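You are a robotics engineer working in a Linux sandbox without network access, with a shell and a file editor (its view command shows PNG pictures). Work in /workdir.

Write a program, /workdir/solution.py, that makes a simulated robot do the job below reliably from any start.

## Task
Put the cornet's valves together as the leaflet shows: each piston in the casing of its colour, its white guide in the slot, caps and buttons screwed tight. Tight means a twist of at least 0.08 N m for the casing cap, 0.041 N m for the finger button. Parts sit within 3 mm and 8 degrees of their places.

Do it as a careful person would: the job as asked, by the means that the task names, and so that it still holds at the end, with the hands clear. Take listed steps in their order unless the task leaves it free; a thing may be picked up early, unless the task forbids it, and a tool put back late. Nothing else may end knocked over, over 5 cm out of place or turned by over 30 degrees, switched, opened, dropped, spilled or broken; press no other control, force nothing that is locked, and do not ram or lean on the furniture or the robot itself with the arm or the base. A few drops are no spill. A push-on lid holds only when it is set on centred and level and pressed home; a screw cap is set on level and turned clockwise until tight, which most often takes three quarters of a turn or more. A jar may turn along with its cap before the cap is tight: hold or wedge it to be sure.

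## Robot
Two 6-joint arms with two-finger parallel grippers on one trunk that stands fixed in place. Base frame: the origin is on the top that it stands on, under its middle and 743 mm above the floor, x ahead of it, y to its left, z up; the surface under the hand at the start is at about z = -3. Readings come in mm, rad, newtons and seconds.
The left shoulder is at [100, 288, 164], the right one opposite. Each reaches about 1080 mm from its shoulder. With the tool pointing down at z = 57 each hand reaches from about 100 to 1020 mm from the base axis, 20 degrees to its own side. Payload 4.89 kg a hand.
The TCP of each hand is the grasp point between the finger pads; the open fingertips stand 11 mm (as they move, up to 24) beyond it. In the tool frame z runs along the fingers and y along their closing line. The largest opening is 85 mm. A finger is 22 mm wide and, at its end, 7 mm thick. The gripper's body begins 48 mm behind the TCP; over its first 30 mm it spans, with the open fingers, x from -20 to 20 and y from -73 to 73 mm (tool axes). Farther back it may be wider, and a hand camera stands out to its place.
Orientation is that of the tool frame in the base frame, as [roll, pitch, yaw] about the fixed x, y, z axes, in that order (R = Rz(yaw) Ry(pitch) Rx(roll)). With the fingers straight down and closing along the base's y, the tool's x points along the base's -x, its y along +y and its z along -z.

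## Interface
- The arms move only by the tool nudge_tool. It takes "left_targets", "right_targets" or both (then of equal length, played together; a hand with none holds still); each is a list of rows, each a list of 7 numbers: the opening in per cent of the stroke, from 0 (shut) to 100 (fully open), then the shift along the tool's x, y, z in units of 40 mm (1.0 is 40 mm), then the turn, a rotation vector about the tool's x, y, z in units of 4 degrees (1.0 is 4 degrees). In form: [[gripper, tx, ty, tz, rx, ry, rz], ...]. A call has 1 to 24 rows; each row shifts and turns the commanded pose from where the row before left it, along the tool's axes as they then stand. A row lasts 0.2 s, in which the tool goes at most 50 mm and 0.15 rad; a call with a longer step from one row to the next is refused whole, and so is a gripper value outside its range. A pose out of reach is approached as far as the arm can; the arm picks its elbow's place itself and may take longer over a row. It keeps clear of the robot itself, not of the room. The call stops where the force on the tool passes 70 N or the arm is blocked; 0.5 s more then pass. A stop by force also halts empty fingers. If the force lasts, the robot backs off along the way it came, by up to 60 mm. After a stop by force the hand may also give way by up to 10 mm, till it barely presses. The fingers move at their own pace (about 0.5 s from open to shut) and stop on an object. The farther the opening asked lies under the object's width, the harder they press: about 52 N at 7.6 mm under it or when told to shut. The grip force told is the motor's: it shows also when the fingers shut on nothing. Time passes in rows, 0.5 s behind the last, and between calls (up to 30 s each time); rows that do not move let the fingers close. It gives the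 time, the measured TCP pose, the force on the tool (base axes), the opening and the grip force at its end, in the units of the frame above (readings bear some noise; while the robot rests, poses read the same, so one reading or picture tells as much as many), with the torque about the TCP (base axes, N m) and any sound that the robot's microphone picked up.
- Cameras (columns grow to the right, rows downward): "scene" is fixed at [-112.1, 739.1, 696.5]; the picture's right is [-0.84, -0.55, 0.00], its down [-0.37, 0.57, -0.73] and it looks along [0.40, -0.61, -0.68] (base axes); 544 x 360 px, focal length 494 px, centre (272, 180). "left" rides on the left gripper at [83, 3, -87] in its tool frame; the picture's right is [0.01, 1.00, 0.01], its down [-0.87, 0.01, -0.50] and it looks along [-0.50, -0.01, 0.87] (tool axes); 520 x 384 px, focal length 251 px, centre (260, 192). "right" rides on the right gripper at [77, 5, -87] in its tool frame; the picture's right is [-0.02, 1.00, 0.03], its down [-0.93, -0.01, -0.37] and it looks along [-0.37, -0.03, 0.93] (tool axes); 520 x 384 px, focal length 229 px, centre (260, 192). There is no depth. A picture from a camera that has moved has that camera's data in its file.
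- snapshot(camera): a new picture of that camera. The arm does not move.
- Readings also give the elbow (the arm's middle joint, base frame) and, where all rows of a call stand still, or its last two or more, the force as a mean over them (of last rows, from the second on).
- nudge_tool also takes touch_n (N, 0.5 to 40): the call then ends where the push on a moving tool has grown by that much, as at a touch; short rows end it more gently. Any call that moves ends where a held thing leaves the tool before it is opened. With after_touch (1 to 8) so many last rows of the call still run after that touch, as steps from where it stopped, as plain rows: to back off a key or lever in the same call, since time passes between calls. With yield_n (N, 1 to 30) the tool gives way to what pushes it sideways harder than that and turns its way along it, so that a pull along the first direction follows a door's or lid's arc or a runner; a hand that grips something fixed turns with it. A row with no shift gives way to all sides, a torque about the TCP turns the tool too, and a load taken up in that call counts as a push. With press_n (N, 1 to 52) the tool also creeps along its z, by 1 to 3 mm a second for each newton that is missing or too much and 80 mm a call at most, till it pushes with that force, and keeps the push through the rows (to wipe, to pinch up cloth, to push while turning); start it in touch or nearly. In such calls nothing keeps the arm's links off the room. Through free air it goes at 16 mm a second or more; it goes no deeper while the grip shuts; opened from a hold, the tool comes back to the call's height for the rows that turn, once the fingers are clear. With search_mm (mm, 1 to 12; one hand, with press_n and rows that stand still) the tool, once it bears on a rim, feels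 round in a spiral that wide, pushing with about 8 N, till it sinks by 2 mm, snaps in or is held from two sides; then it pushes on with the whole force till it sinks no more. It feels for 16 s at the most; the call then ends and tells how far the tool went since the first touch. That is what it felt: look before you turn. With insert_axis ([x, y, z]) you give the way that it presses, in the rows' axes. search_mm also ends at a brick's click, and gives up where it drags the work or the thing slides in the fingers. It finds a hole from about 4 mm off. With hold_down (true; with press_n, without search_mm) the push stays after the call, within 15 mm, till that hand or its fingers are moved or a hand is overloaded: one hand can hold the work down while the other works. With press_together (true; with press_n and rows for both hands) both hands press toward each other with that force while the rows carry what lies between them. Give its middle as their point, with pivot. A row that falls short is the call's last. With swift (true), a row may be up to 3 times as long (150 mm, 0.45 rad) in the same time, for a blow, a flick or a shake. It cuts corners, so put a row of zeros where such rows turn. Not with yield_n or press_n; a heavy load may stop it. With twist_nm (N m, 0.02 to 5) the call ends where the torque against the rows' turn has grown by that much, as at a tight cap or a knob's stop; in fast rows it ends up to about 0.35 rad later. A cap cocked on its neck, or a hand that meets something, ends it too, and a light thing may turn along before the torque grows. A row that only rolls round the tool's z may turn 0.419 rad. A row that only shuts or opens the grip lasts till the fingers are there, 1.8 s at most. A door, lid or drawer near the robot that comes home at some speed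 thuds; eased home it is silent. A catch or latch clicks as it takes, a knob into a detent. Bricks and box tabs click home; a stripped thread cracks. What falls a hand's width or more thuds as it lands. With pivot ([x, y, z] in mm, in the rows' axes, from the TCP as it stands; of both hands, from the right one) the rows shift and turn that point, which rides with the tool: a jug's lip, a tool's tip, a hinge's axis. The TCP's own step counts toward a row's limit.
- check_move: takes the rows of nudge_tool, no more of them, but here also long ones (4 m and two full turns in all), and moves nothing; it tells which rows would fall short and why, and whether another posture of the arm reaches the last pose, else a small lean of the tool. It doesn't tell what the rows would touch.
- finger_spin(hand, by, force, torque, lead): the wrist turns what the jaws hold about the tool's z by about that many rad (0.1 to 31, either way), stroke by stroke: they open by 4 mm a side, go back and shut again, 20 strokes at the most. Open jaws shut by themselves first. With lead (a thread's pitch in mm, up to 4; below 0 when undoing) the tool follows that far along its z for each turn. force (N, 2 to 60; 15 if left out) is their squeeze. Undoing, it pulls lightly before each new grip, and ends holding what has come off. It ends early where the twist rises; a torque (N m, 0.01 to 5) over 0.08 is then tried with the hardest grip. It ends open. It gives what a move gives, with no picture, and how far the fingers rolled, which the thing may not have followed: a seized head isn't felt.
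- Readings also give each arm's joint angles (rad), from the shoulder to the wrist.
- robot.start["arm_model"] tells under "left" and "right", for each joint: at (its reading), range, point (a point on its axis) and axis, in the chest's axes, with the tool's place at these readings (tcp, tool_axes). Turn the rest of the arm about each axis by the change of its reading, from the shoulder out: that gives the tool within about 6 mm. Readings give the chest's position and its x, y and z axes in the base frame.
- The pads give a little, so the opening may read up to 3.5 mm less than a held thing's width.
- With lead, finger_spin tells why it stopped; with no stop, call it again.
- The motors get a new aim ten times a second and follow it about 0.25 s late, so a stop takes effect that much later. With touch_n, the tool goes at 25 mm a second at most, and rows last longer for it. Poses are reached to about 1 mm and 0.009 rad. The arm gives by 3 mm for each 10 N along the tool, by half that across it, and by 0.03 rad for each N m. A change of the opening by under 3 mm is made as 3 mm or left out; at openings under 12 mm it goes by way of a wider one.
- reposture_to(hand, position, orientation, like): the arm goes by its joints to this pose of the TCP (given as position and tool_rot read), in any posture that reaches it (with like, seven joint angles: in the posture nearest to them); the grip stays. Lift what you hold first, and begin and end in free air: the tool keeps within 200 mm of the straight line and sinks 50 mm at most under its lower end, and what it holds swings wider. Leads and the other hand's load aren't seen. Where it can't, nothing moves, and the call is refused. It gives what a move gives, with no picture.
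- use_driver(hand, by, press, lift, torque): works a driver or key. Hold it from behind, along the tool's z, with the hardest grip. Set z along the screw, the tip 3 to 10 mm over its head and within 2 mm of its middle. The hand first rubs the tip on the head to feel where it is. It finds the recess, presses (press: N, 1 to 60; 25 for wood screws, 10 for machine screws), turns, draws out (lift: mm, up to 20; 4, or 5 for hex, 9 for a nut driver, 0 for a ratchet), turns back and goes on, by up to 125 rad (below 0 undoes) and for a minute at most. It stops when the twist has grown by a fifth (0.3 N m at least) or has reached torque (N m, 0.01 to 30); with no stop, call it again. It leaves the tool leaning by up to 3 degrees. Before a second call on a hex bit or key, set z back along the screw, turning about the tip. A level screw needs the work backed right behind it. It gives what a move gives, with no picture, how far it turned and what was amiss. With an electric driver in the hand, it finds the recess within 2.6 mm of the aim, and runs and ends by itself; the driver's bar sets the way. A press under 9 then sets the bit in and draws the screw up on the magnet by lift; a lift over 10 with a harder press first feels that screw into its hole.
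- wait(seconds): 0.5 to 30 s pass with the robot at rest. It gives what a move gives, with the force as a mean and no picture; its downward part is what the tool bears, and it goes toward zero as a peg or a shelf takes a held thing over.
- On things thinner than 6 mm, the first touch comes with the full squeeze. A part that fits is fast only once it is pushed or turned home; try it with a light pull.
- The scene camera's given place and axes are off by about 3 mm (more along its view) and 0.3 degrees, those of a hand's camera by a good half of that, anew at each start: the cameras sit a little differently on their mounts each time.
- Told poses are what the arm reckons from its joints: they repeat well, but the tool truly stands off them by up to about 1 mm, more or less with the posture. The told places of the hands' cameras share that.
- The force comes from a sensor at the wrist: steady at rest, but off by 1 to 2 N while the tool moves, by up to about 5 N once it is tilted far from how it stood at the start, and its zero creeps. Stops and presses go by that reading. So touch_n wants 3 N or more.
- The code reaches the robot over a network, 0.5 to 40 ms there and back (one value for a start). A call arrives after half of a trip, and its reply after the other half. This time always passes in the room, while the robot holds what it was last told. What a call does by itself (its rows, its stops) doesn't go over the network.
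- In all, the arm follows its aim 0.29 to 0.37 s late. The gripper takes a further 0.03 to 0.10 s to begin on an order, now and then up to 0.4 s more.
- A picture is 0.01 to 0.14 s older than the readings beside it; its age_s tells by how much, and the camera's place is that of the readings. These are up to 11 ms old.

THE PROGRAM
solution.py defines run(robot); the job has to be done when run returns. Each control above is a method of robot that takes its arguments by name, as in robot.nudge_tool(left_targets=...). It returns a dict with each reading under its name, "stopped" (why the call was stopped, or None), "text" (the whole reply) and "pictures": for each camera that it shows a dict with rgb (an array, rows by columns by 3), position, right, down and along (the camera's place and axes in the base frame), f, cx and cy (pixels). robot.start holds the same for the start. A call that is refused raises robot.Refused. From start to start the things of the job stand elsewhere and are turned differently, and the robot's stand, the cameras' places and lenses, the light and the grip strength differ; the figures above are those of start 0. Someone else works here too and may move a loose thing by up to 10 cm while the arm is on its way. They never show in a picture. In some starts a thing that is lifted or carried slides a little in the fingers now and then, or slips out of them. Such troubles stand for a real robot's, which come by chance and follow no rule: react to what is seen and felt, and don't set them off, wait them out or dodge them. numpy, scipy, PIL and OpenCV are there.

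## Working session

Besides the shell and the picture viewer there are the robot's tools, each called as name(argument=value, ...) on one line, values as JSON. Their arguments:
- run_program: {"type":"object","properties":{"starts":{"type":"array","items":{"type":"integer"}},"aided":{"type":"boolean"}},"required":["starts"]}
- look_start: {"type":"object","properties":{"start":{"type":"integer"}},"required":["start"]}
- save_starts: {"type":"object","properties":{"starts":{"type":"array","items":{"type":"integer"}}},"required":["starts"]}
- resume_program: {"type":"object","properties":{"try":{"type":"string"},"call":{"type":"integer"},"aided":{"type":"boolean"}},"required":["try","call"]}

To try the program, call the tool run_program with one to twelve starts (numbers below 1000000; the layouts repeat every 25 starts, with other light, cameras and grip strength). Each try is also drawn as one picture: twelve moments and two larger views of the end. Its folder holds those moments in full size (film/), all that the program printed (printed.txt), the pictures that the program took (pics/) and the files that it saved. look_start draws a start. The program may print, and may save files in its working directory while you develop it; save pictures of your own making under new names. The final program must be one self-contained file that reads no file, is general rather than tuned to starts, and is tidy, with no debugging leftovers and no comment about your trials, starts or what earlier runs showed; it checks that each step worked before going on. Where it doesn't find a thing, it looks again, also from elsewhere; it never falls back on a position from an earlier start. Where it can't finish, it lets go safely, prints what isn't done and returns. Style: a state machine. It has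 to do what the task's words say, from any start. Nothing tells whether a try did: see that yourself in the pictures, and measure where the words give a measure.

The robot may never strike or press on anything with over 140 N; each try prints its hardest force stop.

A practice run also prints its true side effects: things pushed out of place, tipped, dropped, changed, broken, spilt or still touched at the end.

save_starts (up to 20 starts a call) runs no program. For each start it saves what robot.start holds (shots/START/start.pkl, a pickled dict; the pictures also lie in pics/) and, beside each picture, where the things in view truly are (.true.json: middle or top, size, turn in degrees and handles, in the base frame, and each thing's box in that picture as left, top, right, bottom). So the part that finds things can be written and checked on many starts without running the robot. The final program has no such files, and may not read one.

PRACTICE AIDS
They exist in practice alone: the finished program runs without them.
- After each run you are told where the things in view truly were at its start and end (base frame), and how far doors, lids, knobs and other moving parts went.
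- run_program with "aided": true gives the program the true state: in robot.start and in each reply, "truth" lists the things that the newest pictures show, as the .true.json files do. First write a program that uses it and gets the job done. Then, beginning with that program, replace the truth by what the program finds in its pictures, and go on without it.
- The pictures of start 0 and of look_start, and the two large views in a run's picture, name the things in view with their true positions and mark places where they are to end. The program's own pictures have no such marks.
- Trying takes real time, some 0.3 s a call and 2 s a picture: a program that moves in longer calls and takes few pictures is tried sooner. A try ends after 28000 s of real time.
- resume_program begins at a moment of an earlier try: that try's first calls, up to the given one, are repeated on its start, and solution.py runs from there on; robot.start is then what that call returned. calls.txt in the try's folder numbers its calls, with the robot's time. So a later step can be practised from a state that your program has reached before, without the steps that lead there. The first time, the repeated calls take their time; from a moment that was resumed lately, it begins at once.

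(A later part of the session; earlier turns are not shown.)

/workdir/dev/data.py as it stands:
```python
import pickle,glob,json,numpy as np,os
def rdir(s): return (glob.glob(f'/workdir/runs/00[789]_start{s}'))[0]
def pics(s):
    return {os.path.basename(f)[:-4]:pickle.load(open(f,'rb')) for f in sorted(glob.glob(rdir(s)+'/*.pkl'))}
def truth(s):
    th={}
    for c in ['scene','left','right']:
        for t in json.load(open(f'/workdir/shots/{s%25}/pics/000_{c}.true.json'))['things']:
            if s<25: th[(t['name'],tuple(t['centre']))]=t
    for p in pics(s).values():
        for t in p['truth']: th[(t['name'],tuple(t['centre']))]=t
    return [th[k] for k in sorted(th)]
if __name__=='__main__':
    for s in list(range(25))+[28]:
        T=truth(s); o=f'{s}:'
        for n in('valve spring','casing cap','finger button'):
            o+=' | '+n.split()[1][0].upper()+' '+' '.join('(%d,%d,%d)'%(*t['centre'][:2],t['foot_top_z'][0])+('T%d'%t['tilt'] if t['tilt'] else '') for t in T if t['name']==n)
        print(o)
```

run_program(starts=[25,53,36,38,40,41,42,46,49], aided=true)

```text
start 25: the program ran to its end; ended at 2601 s after 1129 calls; force stops 0; side effects: none; picture: runs/038_start25/film.png
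truly, at the start (base frame, mm): valve spring middle [365.0, 354.0, 25.0], turned 161.0 degrees; red piston middle [271.0, 401.0, 61.0], turned -62.0 degrees; valve spring middle [381.0, 183.0, 17.0], turned -52.0 degrees; green piston middle [330.0, 396.0, 61.0], turned -147.0 degrees; valve spring middle [288.0, 321.0, 25.0], turned -89.0 degrees; blue piston middle [212.0, 408.0, 61.0], turned -77.0 degrees; casing cap middle [299.0, 187.0, 3.0], turned 28.0 degrees; finger button middle [345.0, -57.0, 5.0], turned 66.0 degrees; casing cap middle [345.0, 101.0, 3.0], turned -167.0 degrees; finger button middle [90.0, -99.0, 5.0], turned 62.0 degrees; casing cap middle [91.0, 96.0, 3.0], turned -67.0 degrees; finger button middle [168.0, -165.0, 13.0], turned 169.0 degrees; leaflet middle [510.0, 26.0, 130.0], turned -101.0 degrees
truly, at the end (base frame, mm): casing cap middle [198.0, 128.0, 142.0], turned -150.0 degrees; finger button middle [198.0, 127.0, 172.0], turned -65.0 degrees; casing cap middle [195.0, 99.0, 142.0], turned 45.0 degrees; finger button middle [195.0, 98.0, 172.0], turned -104.0 degrees; casing cap middle [192.0, 70.0, 142.0], turned 99.0 degrees; finger button middle [192.0, 69.0, 172.0], turned 2.0 degrees
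Setback: there is no room to set the piston down.
Setback: there is no room to set the piston down.
Setback: there is no room to set the piston down.
Setback: there is no room to set the piston down.
Setback: there is no room to set the piston down.
Setback: there is no room to set the piston down.
Setback: there is no room to set the piston down.
Setback: there is no room to set the piston down.
Setback: the piston has slid in the fingers.
Setback: there is no room to set the button down.
Setback: there is no room to set the button down.
Setback: there is no room to set the button down.
Setback: there is no room to set the button down.
Setback: there is no room to set the button down.
Setback: there is no room to set the button down.
Setback: there is no room to set the button down.
Setback: there is no room to set the button down.
Setback: there is no room to set the button down.
Setback: there is no room to set the button down.
Setback: there is no room to set the button down.
Setback: there is no room to set the button down.
Setback: there is no room to set the button down.
The valves are put together.

start 53: the program ran to its end; ended at 690 s after 342 calls; force stops 0; side effects: none; picture: runs/038_start53/film.png
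truly, at the start (base frame, mm): valve spring middle [69.0, 182.0, 15.0], turned -41.0 degrees; red piston middle [259.0, 393.0, 59.0], turned -60.0 degrees; valve spring middle [295.0, 99.0, 15.0], turned 136.0 degrees; green piston middle [200.0, 399.0, 59.0], turned -145.0 degrees; blue piston middle [318.0, 389.0, 59.0], turned -75.0 degrees; casing cap middle [164.0, -335.0, 2.0], turned -86.0 degrees; finger button middle [69.0, -146.0, 4.0], turned -90.0 degrees; casing cap middle [196.0, -193.0, 10.0], turned -98.0 degrees; casing cap middle [60.0, -246.0, 2.0], turned 66.0 degrees; leaflet middle [437.0, -8.0, 129.0], turned -91.0 degrees
truly, at the end (base frame, mm): red piston middle [499.0, -302.0, 46.0], turned -13.0 degrees; green piston middle [200.0, 399.0, 59.0], turned -145.0 degrees; valve spring middle [194.0, 87.0, 47.0], turned 130.0 degrees; blue piston middle [318.0, 389.0, 59.0], turned -75.0 degrees; casing cap middle [164.0, -335.0, 2.0], turned -86.0 degrees; finger button middle [69.0, -146.0, 4.0], turned -90.0 degrees; casing cap middle [196.0, -193.0, 10.0], turned -98.0 degrees; finger button middle [342.0, -263.0, 4.0], turned 17.0 degrees; casing cap middle [60.0, -246.0, 2.0], turned 66.0 degrees; finger button middle [271.0, -3.0, 5.0], turned 88.0 degrees
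Setback: the piston's guide was not seen.
Setback: there is no room to set the piston down.
Setback: there is no room to set the piston down.
Setback: there is no room to set the piston down.
Setback: there is no room to set the piston down.
Setback: there is no room to set the piston down.
Setback: there is no room to set the piston down.
Setback: there is no room to set the piston down.
Setback: there is no room to set the piston down.
Setback: there is no room to set the piston down.
Setback: there is no room to set the piston down.
Not done: the red valve's piston, the red valve's cap, the red valve's button, the blue valve's piston, the blue valve's cap, the blue valve's button, the green valve's piston, the green valve's cap, the green valve's button.

start 36: the program ran to its end; ended at 1626 s after 761 calls; force stops 0; side effects: cornet button2 is still touched; picture: runs/038_start36/film.png
truly, at the start (base frame, mm): red piston middle [221.0, 353.0, 61.0], turned -61.0 degrees; green piston middle [338.0, 341.0, 61.0], turned -146.0 degrees; valve spring middle [362.0, 41.0, 18.0], turned -94.0 degrees; blue piston middle [280.0, 347.0, 61.0], turned -76.0 degrees; casing cap middle [350.0, -292.0, 4.0], turned -93.0 degrees; finger button middle [223.0, -293.0, 14.0], turned 48.0 degrees; casing cap middle [6.0, -215.0, 4.0], turned 49.0 degrees; leaflet middle [503.0, 15.0, 131.0], turned -101.0 degrees
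truly, at the end (base frame, mm): casing cap middle [208.0, 72.0, 140.0], turned 106.0 degrees; finger button middle [223.0, -293.0, 14.0], turned 48.0 degrees; casing cap middle [202.0, 15.0, 140.0], turned 145.0 degrees; finger button middle [276.0, 213.0, 562.0], turned 150.0 degrees; casing cap middle [205.0, 44.0, 140.0], turned 144.0 degrees; finger button middle [263.0, -199.0, 14.0], turned 124.0 degrees
Setback: the cap is not where it was seen.
Setback: there is no room to set the button down.
Setback: there is no room to set the button down.
Setback: there is no room to set the button down.
Setback: there is no room to set the button down.
Setback: there is no room to set the button down.
Setback: there is no room to set the button down.
Setback: there is no room to set the button down.
Setback: there is no room to set the button down.
Setback: there is no room to set the button down.
Setback: there is no room to set the button down.
Setback: there is no room to set the button down.
Not done: the red valve's button, the blue valve's button, the green valve's button.

start 38: the program ran to its end; ended at 765 s after 421 calls; force stops 0; side effects: none; picture: runs/038_start38/film.png
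truly, at the start (base frame, mm): valve spring middle [115.0, 66.0, 11.0], turned -85.0 degrees; red piston middle [358.0, 342.0, 51.0], turned -58.0 degrees; valve spring middle [258.0, 474.0, 11.0], turned 143.0 degrees; green piston middle [302.0, 346.0, 51.0], turned -143.0 degrees; casing cap middle [198.0, -266.0, 6.0], turned 70.0 degrees; casing cap middle [386.0, -180.0, -2.0], turned -9.0 degrees; finger button middle [163.0, -40.0, 0.0], turned -14.0 degrees; leaflet middle [560.0, 144.0, 125.0], turned -88.0 degrees
truly, at the end (base frame, mm): red piston middle [358.0, 342.0, 51.0], turned -58.0 degrees; green piston middle [302.0, 346.0, 51.0], turned -143.0 degrees; blue piston middle [380.0, 60.0, 39.0], turned 77.0 degrees; casing cap middle [198.0, -266.0, 6.0], turned 70.0 degrees; finger button middle [160.0, 57.0, 0.0], turned 101.0 degrees; casing cap middle [386.0, -180.0, -2.0], turned -9.0 degrees; finger button middle [163.0, -40.0, 0.0], turned -14.0 degrees; casing cap middle [103.0, -113.0, -2.0], turned 104.0 degrees; finger button middle [137.0, -266.0, 0.0], turned 58.0 degrees
Setback: the left arm was stopped: the arm fell short.
Setback: the left arm was stopped: the arm fell short.
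Setback: the left arm was stopped: the arm fell short.
Setback: the left arm was stopped: the arm fell short.
Setback: the left arm was stopped: the arm fell short.
Setback: the left arm was stopped: the arm fell short.
Not done: the red valve's piston, the red valve's cap, the red valve's button, the blue valve's piston, the blue valve's cap, the blue valve's button, the green valve's piston, the green valve's cap, the green valve's button.

start 40: the program ran to its end; ended at 2123 s after 1024 calls; force stops 0; side effects: none; picture: runs/038_start40/film.png
truly, at the start (base frame, mm): red piston middle [201.0, 260.0, 45.0], turned -50.0 degrees; green piston middle [251.0, 265.0, 45.0], turned -135.0 degrees; blue piston middle [303.0, 269.0, 45.0], turned -65.0 degrees; casing cap middle [439.0, -75.0, -5.0], turned -117.0 degrees; casing cap middle [144.0, -121.0, -5.0], turned -89.0 degrees; casing cap middle [387.0, -173.0, -5.0], turned 172.0 degrees; leaflet middle [579.0, -29.0, 123.0], turned -88.0 degrees
truly, at the end (base frame, mm): casing cap middle [239.0, -43.0, 114.0], turned 59.0 degrees; finger button middle [241.0, -68.0, 140.0], turned 144.0 degrees; casing cap middle [241.0, -68.0, 114.0], turned 42.0 degrees; finger button middle [237.0, -19.0, 140.0], turned 13.0 degrees; casing cap middle [237.0, -18.0, 114.0], turned -72.0 degrees; finger button middle [239.0, -44.0, 140.0], turned -34.0 degrees
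Setback: there is no room to set the button down.
Setback: there is no room to set the button down.
Setback: there is no room to set the button down.
Setback: there is no room to set the button down.
Setback: there is no room to set the button down.
Setback: there is no room to set the button down.
Setback: there is no room to set the button down.
The valves are put together.

start 41: the program ran to its end; ended at 1912 s after 968 calls; force stops 0; side effects: none; picture: runs/038_start41/film.png
truly, at the start (base frame, mm): valve spring middle [328.0, -40.0, 18.0], turned -84.0 degrees; red piston middle [250.0, 250.0, 60.0], turned -61.0 degrees; green piston middle [306.0, 245.0, 60.0], turned -146.0 degrees; valve spring middle [92.0, -48.0, 18.0], turned 153.0 degrees; blue piston middle [363.0, 238.0, 60.0], turned -76.0 degrees; casing cap middle [358.0, -106.0, 5.0], turned 1.0 degrees; finger button middle [280.0, -275.0, 7.0], turned -82.0 degrees; casing cap middle [385.0, -236.0, 5.0], turned 107.0 degrees; finger button middle [190.0, -337.0, 15.0], turned 124.0 degrees; casing cap middle [390.0, -16.0, 5.0], turned 112.0 degrees; finger button middle [146.0, -231.0, 7.0], turned 16.0 degrees; leaflet middle [566.0, -63.0, 132.0], turned -97.0 degrees
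truly, at the end (base frame, mm): casing cap middle [235.0, -58.0, 137.0], turned 107.0 degrees; finger button middle [232.0, -86.0, 165.0], turned -21.0 degrees; casing cap middle [232.0, -86.0, 137.0], turned -147.0 degrees; finger button middle [238.0, -31.0, 165.0], turned -73.0 degrees; casing cap middle [238.0, -31.0, 137.0], turned -126.0 degrees; finger button middle [235.0, -59.0, 165.0], turned 163.0 degrees
The valves are put together.

start 42: the program ran to its end; ended at 2120 s after 980 calls; force stops 0; side effects: none; picture: runs/038_start42/film.png
truly, at the start (base frame, mm): valve spring middle [166.0, 236.0, 27.0], turned -179.0 degrees; red piston middle [194.0, 277.0, 62.0], turned -48.0 degrees; valve spring middle [351.0, -114.0, 19.0], turned -75.0 degrees; green piston middle [310.0, 292.0, 62.0], turned -133.0 degrees; blue piston middle [253.0, 284.0, 62.0], turned -63.0 degrees; casing cap middle [384.0, -310.0, 13.0], turned -129.0 degrees; finger button middle [127.0, -98.0, 7.0], turned -111.0 degrees; casing cap middle [77.0, -234.0, 5.0], turned 59.0 degrees; finger button middle [196.0, 57.0, 20.0], turned 146.0 degrees; casing cap middle [149.0, -79.0, 5.0], turned 41.0 degrees; finger button middle [393.0, -366.0, 15.0], turned 34.0 degrees; leaflet middle [565.0, 48.0, 132.0], turned -73.0 degrees
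truly, at the end (base frame, mm): casing cap middle [251.0, -56.0, 142.0], turned 142.0 degrees; finger button middle [245.0, 0.0, 172.0], turned 170.0 degrees; casing cap middle [248.0, -28.0, 142.0], turned -61.0 degrees; finger button middle [248.0, -28.0, 172.0], turned 157.0 degrees; casing cap middle [245.0, 1.0, 142.0], turned -19.0 degrees; finger button middle [251.0, -57.0, 172.0], turned 34.0 degrees
Setback: there is no room to set the button down.
Setback: there is no room to set the button down.
Setback: there is no room to set the button down.
Setback: there is no room to set the button down.
The valves are put together.

start 46: the program ran to its end; ended at 2876 s after 1497 calls; force stops 0; side effects: none; picture: runs/038_start46/film.png
truly, at the start (base frame, mm): valve spring middle [200.0, 325.0, 19.0], turned -171.0 degrees; red piston middle [208.0, 290.0, 53.0], turned -53.0 degrees; valve spring middle [383.0, 57.0, 11.0], turned -158.0 degrees; green piston middle [263.0, 293.0, 53.0], turned -138.0 degrees; valve spring middle [225.0, 370.0, 11.0], turned -116.0 degrees; blue piston middle [320.0, 294.0, 53.0], turned -68.0 degrees; casing cap middle [126.0, -288.0, -2.0], turned 97.0 degrees; casing cap middle [445.0, -264.0, -2.0], turned 95.0 degrees; casing cap middle [331.0, 35.0, -2.0], turned -5.0 degrees; leaflet middle [525.0, 109.0, 126.0], turned -89.0 degrees
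truly, at the end (base frame, mm): casing cap middle [233.0, 11.0, 128.0], turned 131.0 degrees; finger button middle [234.0, -17.0, 156.0], turned 102.0 degrees; casing cap middle [234.0, -17.0, 128.0], turned 124.0 degrees; finger button middle [233.0, 10.0, 156.0], turned 102.0 degrees; casing cap middle [235.0, -44.0, 128.0], turned 120.0 degrees; finger button middle [235.0, -44.0, 156.0], turned -171.0 degrees
Setback: the piston's guide was not seen.
Setback: the piston has slid in the fingers.
Setback: the button is not where it was seen.
The valves are put together.

start 49: the program ran to its end; ended at 3232 s after 1525 calls; force stops 0; side effects: none; picture: runs/038_start49/film.png
truly, at the start (base frame, mm): red piston middle [249.0, 343.0, 52.0], turned -54.0 degrees; green piston middle [194.0, 342.0, 52.0], turned -139.0 degrees; blue piston middle [305.0, 345.0, 52.0], turned -69.0 degrees; casing cap middle [188.0, -184.0, 3.0], turned 137.0 degrees; leaflet middle [556.0, 24.0, 126.0], turned -84.0 degrees
truly, at the end (base frame, mm): red piston middle [216.0, 61.0, 105.0], turned -94.0 degrees; casing cap middle [217.0, 61.0, 126.0], turned -66.0 degrees; finger button middle [233.0, -52.0, 12.0], turned 13.0 degrees; casing cap middle [218.0, 8.0, 126.0], turned 52.0 degrees; finger button middle [217.0, 61.0, 154.0], turned 30.0 degrees; casing cap middle [217.0, 35.0, 126.0], turned -152.0 degrees; finger button middle [218.0, 8.0, 154.0], turned -88.0 degrees
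Setback: there is no room to set the spring down.
Setback: there is no room to set the spring down.
Setback: there is no room to set the spring down.
Setback: there is no room to set the cap down.
Setback: there is no room to set the cap down.
Setback: the button is not where it was seen.
Setback: the button is not where it was seen.
Setback: the button is not where it was seen.
Setback: the button is not where it was seen.
Setback: the button is not where it was seen.
Setback: the button is not where it was seen.
Setback: the button is not where it was seen.
Setback: the button is not where it was seen.
Setback: the button is not where it was seen.
Setback: the button is not where it was seen.
Setback: the button is not where it was seen.
Not done: the green valve's button.
```

```bash
cd /workdir; grep -c "AID ERROR" runs/038_*/log.txt; cat dev/src/n_plans.py; cut -c1-170 runs/038_start53/log.txt | tail -70
```

```text
runs/038_start25/log.txt:0
runs/038_start36/log.txt:0
runs/038_start38/log.txt:0
runs/038_start40/log.txt:0
runs/038_start41/log.txt:0
runs/038_start42/log.txt:0
runs/038_start46/log.txt:0
runs/038_start49/log.txt:0
runs/038_start53/log.txt:0


# --------------------------------------------------------------- planning how to take and put a part

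ALL_ROUND = np.arange(0, 360, 15)
OVER_THE_VALVES = 50.0


@dataclass(frozen=True)
class Visit:
    """A pose at which the fingers close or open, and the free pose from which a straight move leads to it."""
    pose: Pose
    hover: Pose
    opening: float


@functools.cache
def holds(kind, size, least_bite=6.0):
    """Ways for a part to sit between the pads, in the tool frame; the square and central ones come first."""
    low, high, radius = kind.sections[-1]
    tip, usual, ranked = fingertip(2 * radius * size), kind.bite * size / 2, []
    for lean, ahead, back in itertools.product(range(-170, 181, 10), (0, -2, 2, -4, 4, -7, 7, -9, 9), (usual, 6.5, 2.8, 1.6, 0.8, 0)):
        axis, pinch = turn(EY, lean) @ -UP, np.array([ahead, 0, tip - back])
        hold = Part(kind, size, pinch - (kind.height - kind.bite) / 2 * size * axis, axis)
        line = hold.at(np.arange(low, high, 0.25)[:, None])
        bite = np.count_nonzero((np.abs(line[:, 0]) < PAD_HALF_WIDTH) & (line[:, 2] < tip)) / 4
        if bite >= least_bite:
            ranked.append((abs(lean) + 3 * abs(ahead) + 3 * abs(back - usual) - 20 * min(bite, 6), hold))
    return [hold for _, hold in sorted(ranked, key=lambda entry: entry[0])]


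def placings(hold, centre, axis, ways):
    """Tool poses that give a held part this centre and axis and turn its guide, or else the closing line, these ways."""
    mark = EY if hold.guide is None else hold.guide
    return Pose.putting(hold.centre, centre, axes_round(axis, ways) @ axes_round(hold.axis, mark).T)


def working_hand(width, opening):
    """The room that the hand needs to close on a part; all but the pads get a margin."""
    spheres = np.concatenate([*finger_pieces(width), hand_spheres(opening)])
    return spheres + np.outer(spheres[:, 3] > 0, (0, 0, 0, 2))


def visits(arm, poses, hold, solids, rise, spares=(14, 8)):
    """Those of the poses at which the hand has room to close or open round the part, the handiest first."""
    poses = poses[poses.R[:, 2, 2] < -0.45]
    for opening in (max(hold.width + spare, 13) for spare in spares):
        hand = working_hand(hold.width, opening)
        gaps = distance_to(solids, poses.out(hand[:, :3]), 55.0) - hand[:, 3]
        free = gaps.min(-1) > 1
        joints = joint_angles(arm.side, poses[free])
        if np.isnan(joints).any(-1).all():
            continue
        effort = np.log(1 + np.exp(-gaps[free] / 4).sum(-1)) + 0.5 * norm((joints - parked(0.6)) * TRAVEL_WEIGHTS)
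        order = np.argsort(effort)
        for pose in poses[free][order][arm.can_stand(joints[order], hand)]:
            overhangs = [solid for solid in solids if solid.bounds[0, 2] > pose.out(hold.top)[2]]
            for way in (UP, -pose.R[:, 2]):
                path = line_between(pose, pose.shifted(rise * way), 6)
                if (abs(way @ pose.R[:, 1]) < 0.1 and arm.clearance(path, hand, solids).min() > 1
                        and arm.clearance(path, hold.spheres(), overhangs).min() > 1
                        and arm.can_stand(joint_angles(arm.side, path[-1:]), hand)[0]):
                    yield Visit(pose, path[-1], opening)
                    break
                if hold.kind is PISTON:     # it comes out of a hole
                    break
        poses = poses[~free]


def fittings(arm, hold, valve, solids):
    """Visits that bring a held part as near to its seat in the valve as the fingers can."""
    kind, cornet = hold.kind, arm.cornet
    if kind.twist and hold.tilt < 172 or kind is PISTON and hold.guide is None:
        return
    spins = np.array([SLOT] if kind is PISTON else [0, 180] if kind.twist else ALL_ROUND)
    for foot in {SPRING: (-20, -17), PISTON: (-61,)}.get(kind, (kind.seat,)):
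        poses = placings(hold, valve.at(cornet, foot + kind.height / 2), UP, heading(cornet.yaw + spins))
        for visit in visits(arm, poses, hold, solids, (OVER_THE_VALVES - foot) * hold.size, (6,)):
            if norm((visit.hover.p - visit.pose.p)[:2]) < 0.1:
                yield visit


def free_spots(arm, without=None):
    """Empty places on the table where this arm can work from straight above."""
    bench = arm.bench
    spots = grid(np.arange(140, 520, 20), np.arange(-440, 441, 20), bench.level).reshape(-1, 3)
    spots = spots[arm.can_stand(joint_angles(arm.side, Pose.putting(30 * UP, spots, tool_axes(0))), hand_spheres(FULL_OPENING))]
    room = distance_to(bench.solids(without)[1:], spots + 10 * UP, 70.0)
    worth = room - np.abs(norm((spots - arm_base(arm.side))[:, :2]) - 480) / 10
    chosen = []
    for spot in spots[np.argsort(-np.where(room > 35, worth, -np.inf))][:np.count_nonzero(room > 35)]:
        if len(chosen) < 3 and all(norm(spot - other) > 90 for other in chosen):
            chosen.append(spot)
    return chosen


STANCES = ((0, 0), (0, 1.5), (0, 3), (0, 4.5), (90, 0), (90, 2.5), (100, 2.5), (100, 5), (180, 0), (180, 3))   # the best first


def restings(arm, hold, stance, spots, solids):
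    """Visits that set a held part down on one of the spots: with that tilt, and that high over the table."""
    tilt, drop = stance
    closings, hand = heading(ALL_ROUND), working_hand(hold.width, hold.width + 8)
    axes = turn(closings, -tilt * np.sign(hold.axis[0] or 1)) @ UP
    for spot in spots:
        centres = spot + np.outer(resting_height(hold.kind, axes) * hold.size + drop, UP)
        poses = placings(replace(hold, guide=None), centres, axes, closings)
        if arm.clearance(poses[0], hand, solids[:1]) < 1:
            return
        if 0 < tilt < 180:      # it has to lie so that the hand can then come at it from its top
            later = Pose.putting(25 * UP, spot + 25 * UP, tool_axes(bearing(axes), -55))
            poses = poses[arm.can_stand(joint_angles(arm.side, later), hand) & (arm.clearance(later, hand, solids) > 8)]
        yield from visits(arm, poses, hold, solids, 45)


def grasps(arms, part, valve, most=None, cramped=False):
    """Arms and visits that take a part: first so that it can be fitted at once, then so that it can be stood up."""
    solids = arms[0].bench.solids(part)
    if cramped:
        ways, spins, spares, rise = holds(part.kind, part.size, 3.5), np.arange(0, 360, 5), (5,), 25
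    else:
        ways, spins, spares, rise = holds(part.kind, part.size)[:most], ALL_ROUND, (8,) if part.kind is PISTON else (14, 8), 45
    closings = turn(part.axis, spins) @ unit(np.cross(part.axis, UP) + 1e-6 * EY)
    rise, takes = max(rise, 0.9 * part.kind.height * part.size * part.axis[2]), []
    for hold, arm in itertools.product(ways, arms):
        for number, visit in enumerate(visits(arm, placings(hold, part.centre, part.axis, closings), hold, solids, rise, spares)):
            if number == 0:
                takes.append((arm, hold, visit))
            fits = any(fittings(arm, part.seen_from(visit.pose), valve, solids))
            if fits:
                yield arm, visit
            if part.guide is None and (not fits or number == 2):
                break
    spots = {arm: free_spots(arm, part) for arm in arms}
    for stance, (arm, hold, visit) in itertools.product(STANCES, takes):
        if any(restings(arm, hold, stance, spots[arm], solids)):
            yield arm, visit
    if not cramped and not most:
        yield from grasps(arms, part, valve, cramped=True)
202   close False 10.60 15.61 0.1 [-0.3  0.2  0.2]
203 CHECK right t340 cpu42 mem400
203 CHOOSE spring green spring[166.6 495.7  15.4] T1 s24
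203 EXAMINE left t340 cpu42 mem400
223   views left 4 [166.6 495.7  15.4] | true valve spring [ 0.4  0.3 -0.4] T0 Y20.0
223   rec spring[166.  496.4  16. ] T0 s30 | true valve spring [ 1.  -0.4 -1. ] T0 Y20.0
223 PICK left t368 cpu48 mem400
231   close True 15.60 15.61 54.9 [1.2 1.3 2.5]
232 CARRY right t397 cpu49 mem400
234 INSERT right t401 cpu49 mem400
236   sinks True to -18.80 at -16.8* [0. 0.] 0.00 [ 0.5 -0.1  0.9]
236 RELEASE right t409 cpu49 mem400
237 heard: thud
238   close False 11.80 15.61 0.0 [ 2.1  0.4 -0.2]
239 CHECK right t413 cpu49 mem400
239 CHOOSE piston red piston[201.4 399.   59.1] T0 s999
239 EXAMINE right t413 cpu50 mem400
257   views right 4 [201.4 399.   75. ] | true green piston [ -1.4   0.  -16. ] T0 Y-145.0
281 !! Setback: the piston's guide was not seen.
281 RECOVER right t458 cpu55 mem400
282 CHOOSE piston red piston[259.6 394.1  59.1] T0 s999
282 EXAMINE right t458 cpu55 mem400
300   views right 4 [259.6 394.1  75. ] | true red piston [ -0.6  -1.1 -16. ] T0 Y-60.0
300   piston piston[259.1 393.4  59. ] T0 s34 red g-150 | true red piston [-0.1 -0.4  0. ] T0 Y-60.0
300 PICK right t487 cpu60 mem400
306   close True 4.90 4.88 79.8 [0.7 0.3 0.3]
307 CARRY right t509 cpu60 mem400
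308 SET_DOWN right t509 cpu60 mem400
308 !! Setback: there is no room to set the piston down.
308 RECOVER right t509 cpu77 mem400
309 CARRY right t527 cpu77 mem400
310 SET_DOWN right t527 cpu77 mem400
310 !! Setback: there is no room to set the piston down.
310 RECOVER right t527 cpu93 mem400
311 CARRY right t544 cpu93 mem400
312 SET_DOWN right t544 cpu93 mem400
312 !! Setback: there is no room to set the piston down.
312 RECOVER right t544 cpu107 mem400
313 CARRY right t559 cpu107 mem400
314 SET_DOWN right t559 cpu107 mem400
314 !! Setback: there is no room to set the piston down.
314 RECOVER right t559 cpu122 mem400
315 CARRY right t575 cpu122 mem400
316 SET_DOWN right t575 cpu122 mem400
316 !! Setback: there is no room to set the piston down.
316 RECOVER right t575 cpu137 mem400
317 CARRY right t591 cpu137 mem400
318 SET_DOWN right t591 cpu138 mem400
318 !! Setback: there is no room to set the piston down.
318 RECOVER right t591 cpu153 mem400
319 CARRY right t607 cpu153 mem400
320 SET_DOWN right t607 cpu153 mem400
320 !! Setback: there is no room to set the piston down.
320 RECOVER right t607 cpu167 mem400
321 CARRY right t623 cpu168 mem400
322 SET_DOWN right t623 cpu168 mem400
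322 !! Setback: there is no room to set the piston down.
322 RECOVER right t623 cpu181 mem400
323 CARRY right t638 cpu181 mem400
324 SET_DOWN right t638 cpu181 mem400
324 !! Setback: there is no room to set the piston down.
324 RECOVER right t638 cpu194 mem400
325 CARRY right t652 cpu194 mem400
326 SET_DOWN right t652 cpu195 mem400
331 !! Setback: there is no room to set the piston down.
331 FINISH right t652 cpu208 mem400
331 RECOVER right t652 cpu208 mem400
332 SET_DOWN right t667 cpu208 mem400
337   hand piston[-0.3 -0.  45.5] T180 s34 red g-15 -> [0. 0. 0.] 0.00 miss [-0.7 -0.  -0.1] | true red piston [-0.4 -1.5  0.2] T0 Y-13.0
342 !! Not done: the red valve's piston, the red valve's cap, the red valve's button, the blue valve's piston, the blue valve's cap, the blue valve's button, the green va
```

```bash
cd /workdir && cat dev/src/p_fitting.py dev/src/c_bench.py
```

```text
# --------------------------------------------------------------------------- fitting a part by feel

GENTLE, FIRM, HARD = 4.0, 20.0, 40.0     # newtons


def rings_of(*radii):
    """Sideways offsets to try: none at first, then ever wider."""
    counts = [max(6, round(2 * math.pi * radius / 1.3)) for radius in radii]
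    return np.concatenate([np.zeros((1, 3))] + [r * heading(np.arange(n) * 360 / n) for r, n in zip(radii, counts)])


class Fitting:
    """An arm that works on one valve with the part that it holds. Heights are those of the part's foot over the rim."""

    def __init__(self, arm, valve, visit):
        self.arm, self.valve, self.visit, self.hold = arm, valve, visit, arm.held
        self.kind, self.size = self.hold.kind, self.hold.size
        self.way = visit.pose.R @ (EY if self.hold.guide is None else self.hold.guide)
        self.offset, self.spin = np.zeros(3), 0.0

    def pose(self, height):
        centre = self.valve.at(self.arm.cornet, height + self.kind.height / 2) + self.offset
        return placings(self.hold, centre, UP, turn(UP, self.spin) @ self.way)

    def foot(self, pose):
        return self.hold.carried_by(pose).at(0) - self.valve.at(self.arm.cornet, 0)

    @property
    def height(self):
        return self.foot(self.arm.pose)[2] / self.size

    def press_to(self, height, push, step=1.0):
        """Lowers the part to a height, or till it bears with that push. Tells whether it does."""
        return self.arm.feel(self.pose(height - GIVE * push), push, step)

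    def sinks(self, top, end):
        """Lowers the part gently past something that high. Tells whether it got to the end; if not, it is lifted again."""
        touched = self.arm.feel(self.pose(top + 3), FIRM / 2) or self.press_to(end, GENTLE)
        if touched and self.height > top + 1.5:      # it hangs lower in the fingers than was thought
            self.hold = replace(self.hold, centre=self.hold.centre - (self.height - top - 0.5) * self.size * self.hold.axis)
        elif touched and self.kind is PISTON and self.height < top - 0.5:       # past the chamfer, the fit is close
            self.press_to(end, FIRM)
            if end + 2 < self.height < top - 2.5:
                self.press_to(end, HARD)
        if self.height < end + 2:
            return True
        self.arm.move(self.pose(top + 3))
        return False

    def finds_way(self, top, end, offsets=rings_of(1.2, 2.4, 3.6), confirmed=lambda: True):
        """Tries the offsets till the part sinks from top to end."""
        for self.offset in self.offset + offsets @ axes_round(UP, self.visit.pose.R[:, 0]).T:
            if self.sinks(top, end):
                if confirmed():
                    if norm(self.arm.load[:2]) > 2:
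                        self.offset = self.foot(self.arm.pose) * [1, 1, 0]
                    return True
                self.arm.move(self.pose(top + 3))
        return False

    def slide_to(self, height, spin):
        """Moves a piston along its bore. A close fit lets it turn only meanwhile."""
        self.spin = spin
        self.arm.feel(self.pose(height), HARD)
        self.offset = self.offset + GIVE / 2 * self.arm.load * [1, 1, 0]

    def finds_slot(self):
        """Slides a piston down, turned a little farther each time, till its guide sinks into the slot."""
        on_rim = -GUIDE_HEIGHTS[0]
        for spin in (0, 5, -5, 10, -10, 15, -15, 20, -20):
            self.slide_to(on_rim + 35, (self.spin + spin) / 2)
            self.slide_to(on_rim + 4, spin)
            self.press_to(on_rim - 8, max(self.arm.load[2], 0) + FIRM / 2)
            if self.height < on_rim - 4.5:
                return True
        return False

    def is_on_stem(self):
        """A button that is on the stem cannot be moved sideways."""
        here = self.arm.aim
        for way in (here.R[:, 1], -here.R[:, 1]):
            held_back = self.arm.feel(here.shifted(4 * way), 3, 0.7)
            self.arm.move(here)
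            if not held_back:
                return False
        return True

    def insert(self):
        """Brings the part to its seat. Tells whether it got there."""
        if self.kind is SPRING:
            return self.finds_way(0, self.foot(self.visit.pose)[2] / self.size + GIVE * GENTLE)
        if self.kind is PISTON:
            return self.finds_way(0, -10) and self.finds_slot()
        if self.kind is BUTTON:
            return self.finds_way(STEM_TOP, BUTTON.seat, confirmed=self.is_on_stem)
        if not self.finds_way(STEM_TOP, STEM_TOP - CAP.height - 2):
            return False
        if not self.finds_way(0, CAP.seat, rings_of(0.9)):
            self.offset = np.zeros(3)       # the stem leads it onto the neck when the fingers open
            self.arm.move(self.pose(2))
        return True

    def stroke_range(self, opening):
        """How many degrees the fingers can turn each way between the other valves."""
        spins = np.arange(45)
        poses = placings(holds(self.kind, self.size)[0], self.valve.at(self.arm.cornet, self.kind.seat + self.kind.height / 2), UP,
                         turn(UP, np.r_[spins, -spins]) @ self.way)
        others = [solid for valve in self.arm.bench.valves if valve is not self.valve for part in valve.parts for solid in part.solids]
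        hand = working_hand(self.hold.width, opening)
        free = (self.arm.clearance(poses, hand, others) > 1.8) & (self.arm.clearance(poses, hand, self.arm.bench.fixed) > 1.2)
        free &= self.arm.can_stand(joint_angles(self.arm.side, poses), hand)
        return max(12, np.cumprod(free.reshape(2, -1).all(0)).sum())

    @property
    def twist(self):
        return self.arm.read("wrist_torque")[2]

    def tighten(self):
        """Turns the part clockwise, stroke by stroke, till it is tight. Gives the twist that it then bears, or None."""
        arm, kind, opening = self.arm, self.kind, self.hold.width + 5
        reach, height, turned = self.stroke_range(opening), self.height, 0.0
        arm.held = None
        while turned < 1500:
            slack, start, self.spin = self.twist, arm.pose, -reach
            stiff = arm.move(self.pose(height), twist_nm=1.2 * kind.twist)
            turned += angle_between(start.R[:, 1], arm.pose.R[:, 1])
            self.spin = wrap(bearing(arm.pose.R[:, 1]) - bearing(self.way))
            while stiff and self.spin > -reach and self.twist - slack < 2 * kind.twist + 0.03:
                self.spin -= 1.5
                arm.follow(Pose.stack([self.pose(height)] * 3))
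            twist = self.twist - slack
            if twist >= 2 * kind.twist + 0.03:
                return twist
            arm.grip(opening)
            self.hold, self.offset, self.spin, height = holds(kind, self.size)[0], np.zeros(3), reach, kind.seat
            arm.move(self.pose(height))
            if not arm.close_on(self.hold):
                raise Setback(f"the {kind.name} is no longer on the {self.valve.colour} valve")
        arm.held = self.hold
        return None

    def press_on_top(self, clear):
        """Presses on the part with the fingertips, coming from that high. Gives by how much it stands proud of its seat."""
        arm, kind = self.arm, self.kind
        opening = 13.0 if kind is CAP else 0.0
        on_top = Pose.putting((0, 0 if opening else 3.5, fingertip(opening)), self.valve.at(arm.cornet, kind.seat + kind.height),
                              axes_round(-UP, self.visit.pose.R[:, 0]))
        if not arm.travel(on_top.shifted(clear * UP), on_top, opening):
            raise Setback(f"the fingertips do not get at the {self.valve.colour} valve's {kind.name}")
        for push in (FIRM / 2, HARD):
            arm.feel(on_top.shifted(-(GIVE * push + 4) * UP), push, 1.5)
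            proud = arm.pose.p[2] - on_top.p[2]
            if proud < 1.5:
                break
        arm.move(arm.aim.shifted(25 * UP))
        return proud


# ------------------------------------------------------------------------------ things on the bench

@dataclass(frozen=True)
class Kind:
    name: str
    sections: tuple         # (from, to, radius) along the axis, from the foot; the fingers take the last
    bite: float             # how far the fingertips then reach below the part's top
    seat: float             # height of the foot over the casing's rim when it is fitted
    rings: tuple            # (height, radius, weight) of the circles that show as edges
    plain: tuple = ()       # (height, radius) of circles on faces without any edge
    chance: float = 0.0     # the evidence for it that clutter gives
    twist: float = 0.0      # N m that count as tight

    @property
    def height(self):
        return self.sections[-1][1]


STEM_TOP = 25.9
SPRING = Kind("spring", ((0, 36, 7.4),), bite=11, seat=STEM_TOP - 130,
              rings=((0, 7.3, 1), (36, 7.3, 1)), chance=2)
PISTON = Kind("piston", ((0, 64, 8.3), (64, 94, 2.3)), bite=28, seat=STEM_TOP - 94,
              rings=((0, 8.3, 1), (45.5, 8.3, 1), (64, 7.8, 1), (94, 2, 2)), plain=((52, 8.3), (57, 8.3)))
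CAP = Kind("cap", ((0, 10, 12.6),), bite=7.5, seat=-5,
           rings=((0, 12.6, 1), (0, 10.7, 0.5), (8, 12.6, 0.6), (10, 10.7, 1), (10, 2.6, 3)), plain=((10, 6.7),),
           chance=10, twist=0.08)
BUTTON = Kind("button", ((0, 6, 4.2), (6, 14, 8.5)), bite=8.5, seat=STEM_TOP - 3.6,
              rings=((0, 4.1, 1), (0, 2, 1), (6, 8.4, 1), (14, 7.6, 1.3)), plain=((14, 3.5),), twist=0.041)
ORDER = (SPRING, PISTON, CAP, BUTTON)
SMALL_KINDS = (SPRING, CAP, BUTTON)
CONVINCING = 9.0
HUES = {"red": 35, "green": 135, "blue": -108}

CASING_PLACES, RIM_HEIGHT, BORE, NECK = (27.0, 0.0, -27.0), 133.5, 9.1, 10.7
SLOT = 180.0                # the way that the casings' slots face, from the cornet's x
GUIDE_RADIUS, GUIDE_HEIGHTS = 10.2, (58.5, 60.0, 61.5, 63.0)
RACK_PLACES, RACK_FLOOR = (-55.0, 0.0, 55.0), 12.0
CORNET_BOARD = ((-60, -180, 0), (60, 180, 12))
RACK_BOARD = ((-95, -93, 0), (95, 37, 8))
TRAY_BOARD = ((-95, -65, 0), (95, 65, 8))
CORNET_BLOCKS = (((-29, -45, 11), (29, 45, 37)), ((20, -128, 11), (48, -112, 85)))
RACK_PEGS, TRAY_PEGS = ((-60, 4.5, 13),), ((30, 9.3, 3), (-30, 4.5, 10))    # rows of three: y, radius, height
RACK_BLOCK = ((-80, -16, 7), (80, 16, 35))
CORNET_TUBES = (
    ((-24, 178, 97, 13), (-24, 165, 97, 12), (-24, 150, 97, 7), (-24, -122, 97, 6), (-24, -141, 87, 6),
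     (-24, -147, 67, 6), (-24, -140, 47, 6), (-24, -122, 38, 6), (-24, -85, 38, 6), (0, -55, 40, 6), (0, -38, 42, 6)),
    ((0, -38, 62, 6), (0, -108, 62, 6), (0, -116, 71, 6), (0, -108, 80, 6), (0, -38, 80, 6)),
    ((0, 38, 62, 6), (0, 78, 62, 6), (0, 86, 71, 6), (0, 78, 80, 6), (0, 38, 80, 6)),
    ((-10, 0, 60, 6), (-32, 0, 60, 6), (-40, 0, 68, 6), (-32, 0, 77, 6), (-10, 0, 77, 6)),
    ((0, 38, 42, 6), (0, 58, 41, 6), (35, 88, 40, 6), (35, 112, 40, 6), (35, 130, 47, 6), (35, 137, 67, 6.5),
     (35, 130, 86, 6.5), (35, 112, 93, 6.5), (35, 0, 93, 8.5), (35, -70, 93, 11.5), (35, -110, 93, 15.5),
     (35, -140, 93, 22), (35, -161, 93, 31), (35, -174, 93, 42), (35, -184, 93, 59)))
LEAFLET_HALF = (210.0, 148.5)
BASE_FRAME = Pose(np.zeros(3), np.eye(3))
UNEXPLORED = (((130, -150, 0), (390, 150, 190)), ((390, -400, 0), (760, 400, 270)))     # avoided until it is seen


@dataclass(frozen=True, eq=False)
class Part:
    kind: Kind
    size: float
    centre: np.ndarray
    axis: np.ndarray = field(default_factory=UP.copy)   # from the foot to the top
    colour: str = None
    guide: np.ndarray = None                            # the way that a piston's guide points
    strength: float = math.inf                          # how strongly the pictures speak for it
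    examined: bool = False

    def at(self, height):
        """The point of the axis at a nominal height over the foot."""
        return self.centre + (height - self.kind.height / 2) * self.size * self.axis

    @property
    def top(self):
        return self.at(self.kind.height)

    @property
    def width(self):
        return 2 * self.kind.sections[-1][2] * self.size

    @property
    def tilt(self):
        return float(angle_between(self.axis, UP))

    @property
    def credit(self):
        return self.strength + 1.5 * CONVINCING * self.examined

    def solids(self):
        return [Cone(self.at(low), self.at(high), radius * self.size) for low, high, radius in self.kind.sections]

    def spheres(self):
        return np.pad(np.concatenate([solid.hull[::2] for solid in self.solids]), ((0, 0), (0, 1)))

    def overlaps(self, other):
        return min(solid.distance(a.centre) for a, b in ((self, other), (other, self)) for solid in b.solids) < 6

    def straightened(self):
        """What is nearly upright or nearly level is taken to be so."""
        tilt = 90 * round(self.tilt / 90)
        if abs(self.tilt - tilt) > min(8, 250 / self.kind.height):
            return self
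        return replace(self, axis=unit(self.axis * ([1, 1, 0] if tilt == 90 else UP)))

    def between_pads(self):
        """A part in the tool frame, as the closing pads centre and align it."""
        return replace(self, centre=self.centre * [1, 0, 1], axis=unit(self.axis * [1, 0, 1]))

    def seen_from(self, pose):
        guide = None if self.guide is None else self.guide @ pose.R
        return replace(self, centre=pose.into(self.centre), axis=self.axis @ pose.R, guide=guide)

    def carried_by(self, pose):
        guide = None if self.guide is None else pose.R @ self.guide
        return replace(self, centre=pose.out(self.centre), axis=pose.R @ self.axis, guide=guide)


@dataclass(frozen=True)
class Fixture:
    """Something screwed to the table: its origin on the table, its turn and its size factor."""
    origin: np.ndarray
    yaw: float
    size: float = 1.0

    @property
    def frame(self):
        return Pose(self.origin, turn(UP, self.yaw))

    def at(self, points):
        return self.frame.out(np.asarray(points, float) * self.size)

    def box(self, corners):
        return Box(self.frame, *(np.array(corners, float) * self.size))

    def cone(self, start, end):
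        return Cone(self.at(start[:3]), self.at(end[:3]), start[3] * self.size, end[3] * self.size)


@dataclass(eq=False)
class Valve:
    place: float            # along the cornet
    colour: str
    parts: list = field(default_factory=list)

    @property
    def lacks(self):
        return ORDER[len(self.parts):]

    def at(self, cornet, height):
        """The point of the casing's axis at a nominal height over its rim."""
        return cornet.at((0, self.place, RIM_HEIGHT + height))

    def fill(self, cornet):
        """Takes the next part to be in its seat."""
        kind = self.lacks[0]
        self.parts.append(Part(kind, cornet.size, self.at(cornet, kind.seat + kind.height / 2), colour=self.colour,
                               guide=heading(cornet.yaw + SLOT) if kind is PISTON else None))


class Bench:
    """What is known of the table and of everything that stands on it."""

    def __init__(self):
        self.level = -5.0
        self.leaflet = None     # pose of the printed face: x to the left, y up the sheet, z out of its back
        self.cornet = self.rack = self.tray = None
        self.parts = []         # the loose ones, and guesses at them
        self.valves = []
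        self.fixed = self.fixed_things()

    @property
    def size(self):
        return self.cornet.size

    def settle(self, cornet):
        """Takes the table's height and the size factor from the exactly measured cornet."""
        self.cornet, self.level = cornet, cornet.origin[2]
        self.rack = Fixture(np.r_[self.rack.origin[:2], self.level], self.rack.yaw, cornet.size)
        self.tray = Fixture(np.r_[self.tray.origin[:2], self.level], self.tray.yaw)
        self.fixed = self.fixed_things()

    def boards(self):
        boards = ((self.cornet, CORNET_BOARD), (self.rack, RACK_BOARD), (self.tray, TRAY_BOARD))
        return [fixture.box(corners) for fixture, corners in boards if fixture]

    def uprights(self):
        """The fixed things that stand up from the table and the boards."""
        solids = [Cone((0, 0, -10), (0, 0, 100), 54), Cone(*MAST)]
        if self.leaflet is not None:
            width, height = LEAFLET_HALF
            floor = Pose(self.leaflet.p * [1, 1, 0] + self.level * UP, turn(UP, bearing(self.leaflet.R[:, 1])))
            solids += [Box(self.leaflet, (-width - 3, -height - 3, -2), (width + 3, height + 3, 10)),
                       Box(floor, (0, -width, 0), (130, width, 150))]
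        if self.cornet:
            solids += [self.cornet.box(block) for block in CORNET_BLOCKS]
            solids += [self.cornet.cone(a, b) for tube in CORNET_TUBES for a, b in zip(tube, tube[1:])]
            for y in CASING_PLACES:
                solids += [self.cornet.cone((0, y, 37, 12), (0, y, RIM_HEIGHT - 7, 11.7)),
                           self.cornet.cone((0, y, RIM_HEIGHT - 7, NECK), (0, y, RIM_HEIGHT, NECK))]
        if self.rack:
            solids.append(self.rack.box(RACK_BLOCK))
        return solids

    def pegs(self):
        """The pegs and screw heads on the boards."""
        solids = []
        for fixture, (low, high), rows in ((self.cornet, CORNET_BOARD, ()), (self.rack, RACK_BOARD, RACK_PEGS), (self.tray, TRAY_BOARD, TRAY_PEGS)):
            pegs = [(x, *row) for x in RACK_PLACES for row in rows]
            pegs += [(x, y, 3.3, 2) for x in (low[0] + 7.5, high[0] - 7.5) for y in (low[1] + 7.5, high[1] - 7.5)]
            solids += [fixture.cone((x, y, high[2], r), (x, y, high[2] + height, r)) for x, y, r, height in pegs if fixture]
        return solids

    def fixed_things(self):
        table = Box(BASE_FRAME, (-900, -1500, -400), (1500, 1500, self.level))
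        unexplored = [] if self.cornet else [Box(BASE_FRAME, *corners) for corners in UNEXPLORED]
        return [table] + self.boards() + self.uprights() + self.pegs() + unexplored

    def sure_parts(self):
        return [part for part in self.parts if part.credit > 2 * CONVINCING] + [part for valve in self.valves for part in valve.parts]

    def count(self, kind):
        return sum(part.kind is kind for part in self.sure_parts())

    def solids(self, without=None):
        return self.fixed + [solid for part in self.sure_parts() if part is not without for solid in part.solids]

    def note(self, part, instead_of=None):
        """Takes a loose part in the place of whatever was thought to be there."""
        self.parts = [other for other in self.parts if other is not instead_of and not other.overlaps(part)] + [part]

    def floor(self, points):
        """Height of the table or the board under each point."""
        heights = np.full(points.shape[:-1], self.level)
        for board in self.boards():
            on_it = (np.abs(board.frame.into(points))[..., :2] < board.half[:2]).all(-1)
            heights = np.where(on_it, self.level + 2 * board.half[2], heights)
        return heights
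```

```bash
cd /workdir && cat dev/lab.py | cut -c1-260; cat dev/fake.py | cut -c1-220
```

```text
import sys,glob,pickle,time,os
sys.path.insert(0,'/workdir/dev')
import data; sys.stdout.reconfigure(line_buffering=True)
for f in sorted(glob.glob('/workdir/dev/src/*.py')): exec(compile(open(f).read(),f,'exec'))
np.set_printoptions(suppress=True,linewidth=200,precision=2)
def old_views(s):
    err={h:np.zeros(6) for h in 'lr'}; out={}
    for n,p in data.pics(s).items():
        if n=='sc': continue
        side=1 if n[0]=='l' else -1; T=Pose(p['tcp'],p['R']); O=Pose(np.array([520,-290.*side,400]),tool_axes(0))
        arms=[Cone(a-r*unit(b-a),b+r*unit(b-a),r+8) for sd,t in((side,T),(-side,O)) for a,b,r in arm_shape(sd,joint_angles(sd,t))[1][:3]]
        out[n]=View(p,T,p['gap'],err[n[0]],arms)
    return out
def tile(ims,cols,name='/workdir/dev/m.png'):
    H=max(i.shape[0] for i in ims);W=max(i.shape[1] for i in ims)
    out=np.zeros((-(-len(ims)//cols)*H,cols*W,3),np.uint8)
    for k,i in enumerate(ims): out[k//cols*H:k//cols*H+i.shape[0],k%cols*W:k%cols*W+i.shape[1]]=i if i.ndim==3 else i[...,None]
    cv2.imwrite(name,out)
def pmap(f,xs):
    import multiprocessing as mp
    cv2.setNumThreads(1)
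    with mp.Pool(2) as P: return P.map(f,xs,1)
def undump(d,err): return View(d['pic'],Pose(*d['tool']),d['opening'],err,[Cone(*a) for a in d['arms']])
def views(s):
    fs=sorted(glob.glob(f'/workdir/runs/*_start{s}/survey.pkl'))
    if not fs: return old_views(s)
    err={h:np.zeros(6) for h in 'lr'}
    return {n:undump(d,err[n[0]]) for n,d in pickle.load(open(fs[-1],'rb')).items()}
def calibrated(s):
    V=views(s); (p,R),e=pickle.load(open('/workdir/dev/cal.pkl','rb'))[s]; b=Bench(); b.leaflet=Pose(p,R)
    for h in 'lr': V[h+'0'].mount_error[:]=e[h]
    return V,b
def undump2(d):
    v=undump(d,d['err']); v.truth=d.get('truth'); return v
def closeups(s):
    d=pickle.load(open(sorted(glob.glob(f'/workdir/runs/*_start{s}/close.pkl'))[-1],'rb')); b=Bench(); b.leaflet=Pose(*d['leaflet']); b.cornet,b.rack,b.tray=[Fixture(*f) for f in d['boards']]; b.level=b.cornet.origin[2]
    b.fixed=b.fixed_things(); return b,d
def true_bench(s):
    B=pickle.load(open('/workdir/dev/boards.pkl','rb')); C=pickle.load(open('/workdir/dev/cal.pkl','rb'))
    t=Bench(); t.cornet,t.rack,t.tray=[Fixture(*f) for f in B[s]]; t.leaflet=Pose(*C[s][0]); T=data.truth(s)
    t.level=float([x for x in T if x['name']=='leaflet'][0]['foot_top_z'][0]); t.tray=replace(t.tray,yaw=t.cornet.yaw)
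    for f in(t.cornet,t.rack,t.tray): f.origin[2]=t.level
    K={'spring':SPRING,'piston':PISTON,'cap':CAP,'button':BUTTON}
    for x in T:
        w=x['name'].split()
        if w[-1] in K and w[0] in('valve','casing','finger')+tuple(HUES):
            t.parts.append(Part(K[w[-1]],t.size,np.array(x['centre'],float),turn(heading(x['yaw']),x['tilt'])@UP,*((w[0],heading(x['yaw']-90)) if w[1]=='piston' else ())))
    t.fixed=t.fixed_things(); return t
def crop(v,c,r=26,n=120,pts=None,gain=True):
    uv=v.project(c); k=n/2/(r*v.focal/norm(v.camera.p-c)); up=unit(v.project(c+UP)-uv); M=k*np.array([[-up[1],up[0]],[-up[0],-up[1]]]); M=np.c_[M,n/2-M@uv]
    im=cv2.warpAffine(v.rgb[...,::-1],M,(n,n),flags=cv2.INTER_CUBIC)
    if gain: im=(255*(im/255.)**min(1,np.log(.42)/np.log(np.median(im)/255+.01))).astype(np.uint8)
    if pts is not None:
        for p in v.project(pts)@M[:,:2].T+M[:,2]:
            x,y=np.rint(p).astype(int)
            if 0<=x<n and 0<=y<n: im[y,x]=(255,0,255)
    return im
def survey(s): return [undump2(x) for x in pickle.load(open(sorted(glob.glob(f'/workdir/runs/*_start{s}/survey.pkl'))[-1],'rb')).values()]
SET=[2,3,5,9,12,14,21,22,24]
def rec_bench(s):
    t=true_bench(s)
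    if s not in SET: return t
    f=f'/workdir/dev/rec{s}.pkl'; b,d=closeups(s)
    if not os.path.exists(f):
        c,m=fit_rims([undump2(x) for x in d['casings']['left']],b.cornet); b.cornet=c; b.level=c.origin[2]; b.rack.origin[2]=b.tray.origin[2]=b.level; b.fixed=b.fixed_things()
        P=[recognise([undump2(x) for x in vs],b,np.array(x['centre'],float)) for x,vs in d['parts'] if 'piston' not in x['name']]
        pickle.dump(((c.origin,c.yaw,c.size),[(ORDER.index(p.kind),p.centre,p.axis,p.strength) for p in P]),open(f,'wb'))
    c,P=pickle.load(open(f,'rb')); b.cornet=Fixture(*c); b.level=c[0][2]; b.rack.origin[2]=b.tray.origin[2]=b.level; b.fixed=b.fixed_things()
    b.parts=[Part(ORDER[k],b.size,c,a if abs(a[2])<.99 else np.sign(a[2])*UP) for k,c,a,st in P if st>5]+[p for p in t.parts if p.kind is PISTON]
    b.parts=[replace(p,axis=unit(p.axis*[1,1,0])) if abs(p.axis[2])<.15 else p for p in b.parts]
    return b
def upart(d): return d and Part(ORDER[d[0]],*d[1:])
def ubench(d):
    b=Bench(); b.level=d['level']; b.leaflet=Pose(*d['leaflet']); b.cornet,b.rack,b.tray=[Fixture(*f) for f in d['fix']]; b.parts=list(map(upart,d['parts'])); b.valves=[Valve(y,c,list(map(upart,P))) for y,c,P in d['valves']]; b.fixed=b.fixed_things(); return b
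def hand(f):
    d=pickle.load(open(f,'rb')); return undump2(d['view']),upart(d['hold'])
def vset(f):
    d=pickle.load(open(f,'rb')); return [undump2(v) for v in d['views']],d['place'],ubench(d['job'])
def fake_job(f,st=0):
    exec(open('/workdir/dev/fake.py').read(),globals()); d=pickle.load(open(f,'rb')); d=d.get('job',d); r=Fake(st); j=Job(r); b=ubench(d); j.bench.__dict__.update(b.__dict__)
    for a,(p,R,o,h,e,c) in zip(j.arms,d['arms']):
        a.aim,a.opening,a.held,a.mount_error,a.cornet=Pose(p,R),o,upart(h),e,Fixture(*c)
        for dd in (r.d,a.readings): dd[a.name+'_position']=p; dd[a.name+'_tool_rot']=Rotation.from_matrix(R).as_euler('xyz'); dd[a.name+'_finger_gap']=o
    j.hope=d['hope'].astype(float); j.spots[...,2]=j.bench.floor(j.spots); return j
class Fake:
    class Refused(Exception): pass
    def __init__(s,st): s.start=pickle.load(open(f'/workdir/shots/{st}/start.pkl','rb')); s.d=dict(s.start); s.rows=0
    def nudge_tool(s,**kw):
        for h in SIDES:
            if h+'_targets' in kw:
                p=np.array(s.d[h+'_position']);R=Rotation.from_euler('xyz',s.d[h+'_tool_rot'])
                for r in kw[h+'_targets']: p=p+R.apply(r[1:4])*40; R=R*Rotation.from_rotvec(np.radians(r[4:])*4); s.rows+=1
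                s.d[h+'_position']=p; s.d[h+'_tool_rot']=R.as_euler('xyz'); s.d[h+'_finger_gap']=r[0]*.85
        return s.d
    def check_move(s,**kw): return dict(text='ok')
    def snapshot(s,camera): return s.start
    def wait(s,seconds): return s.d
```

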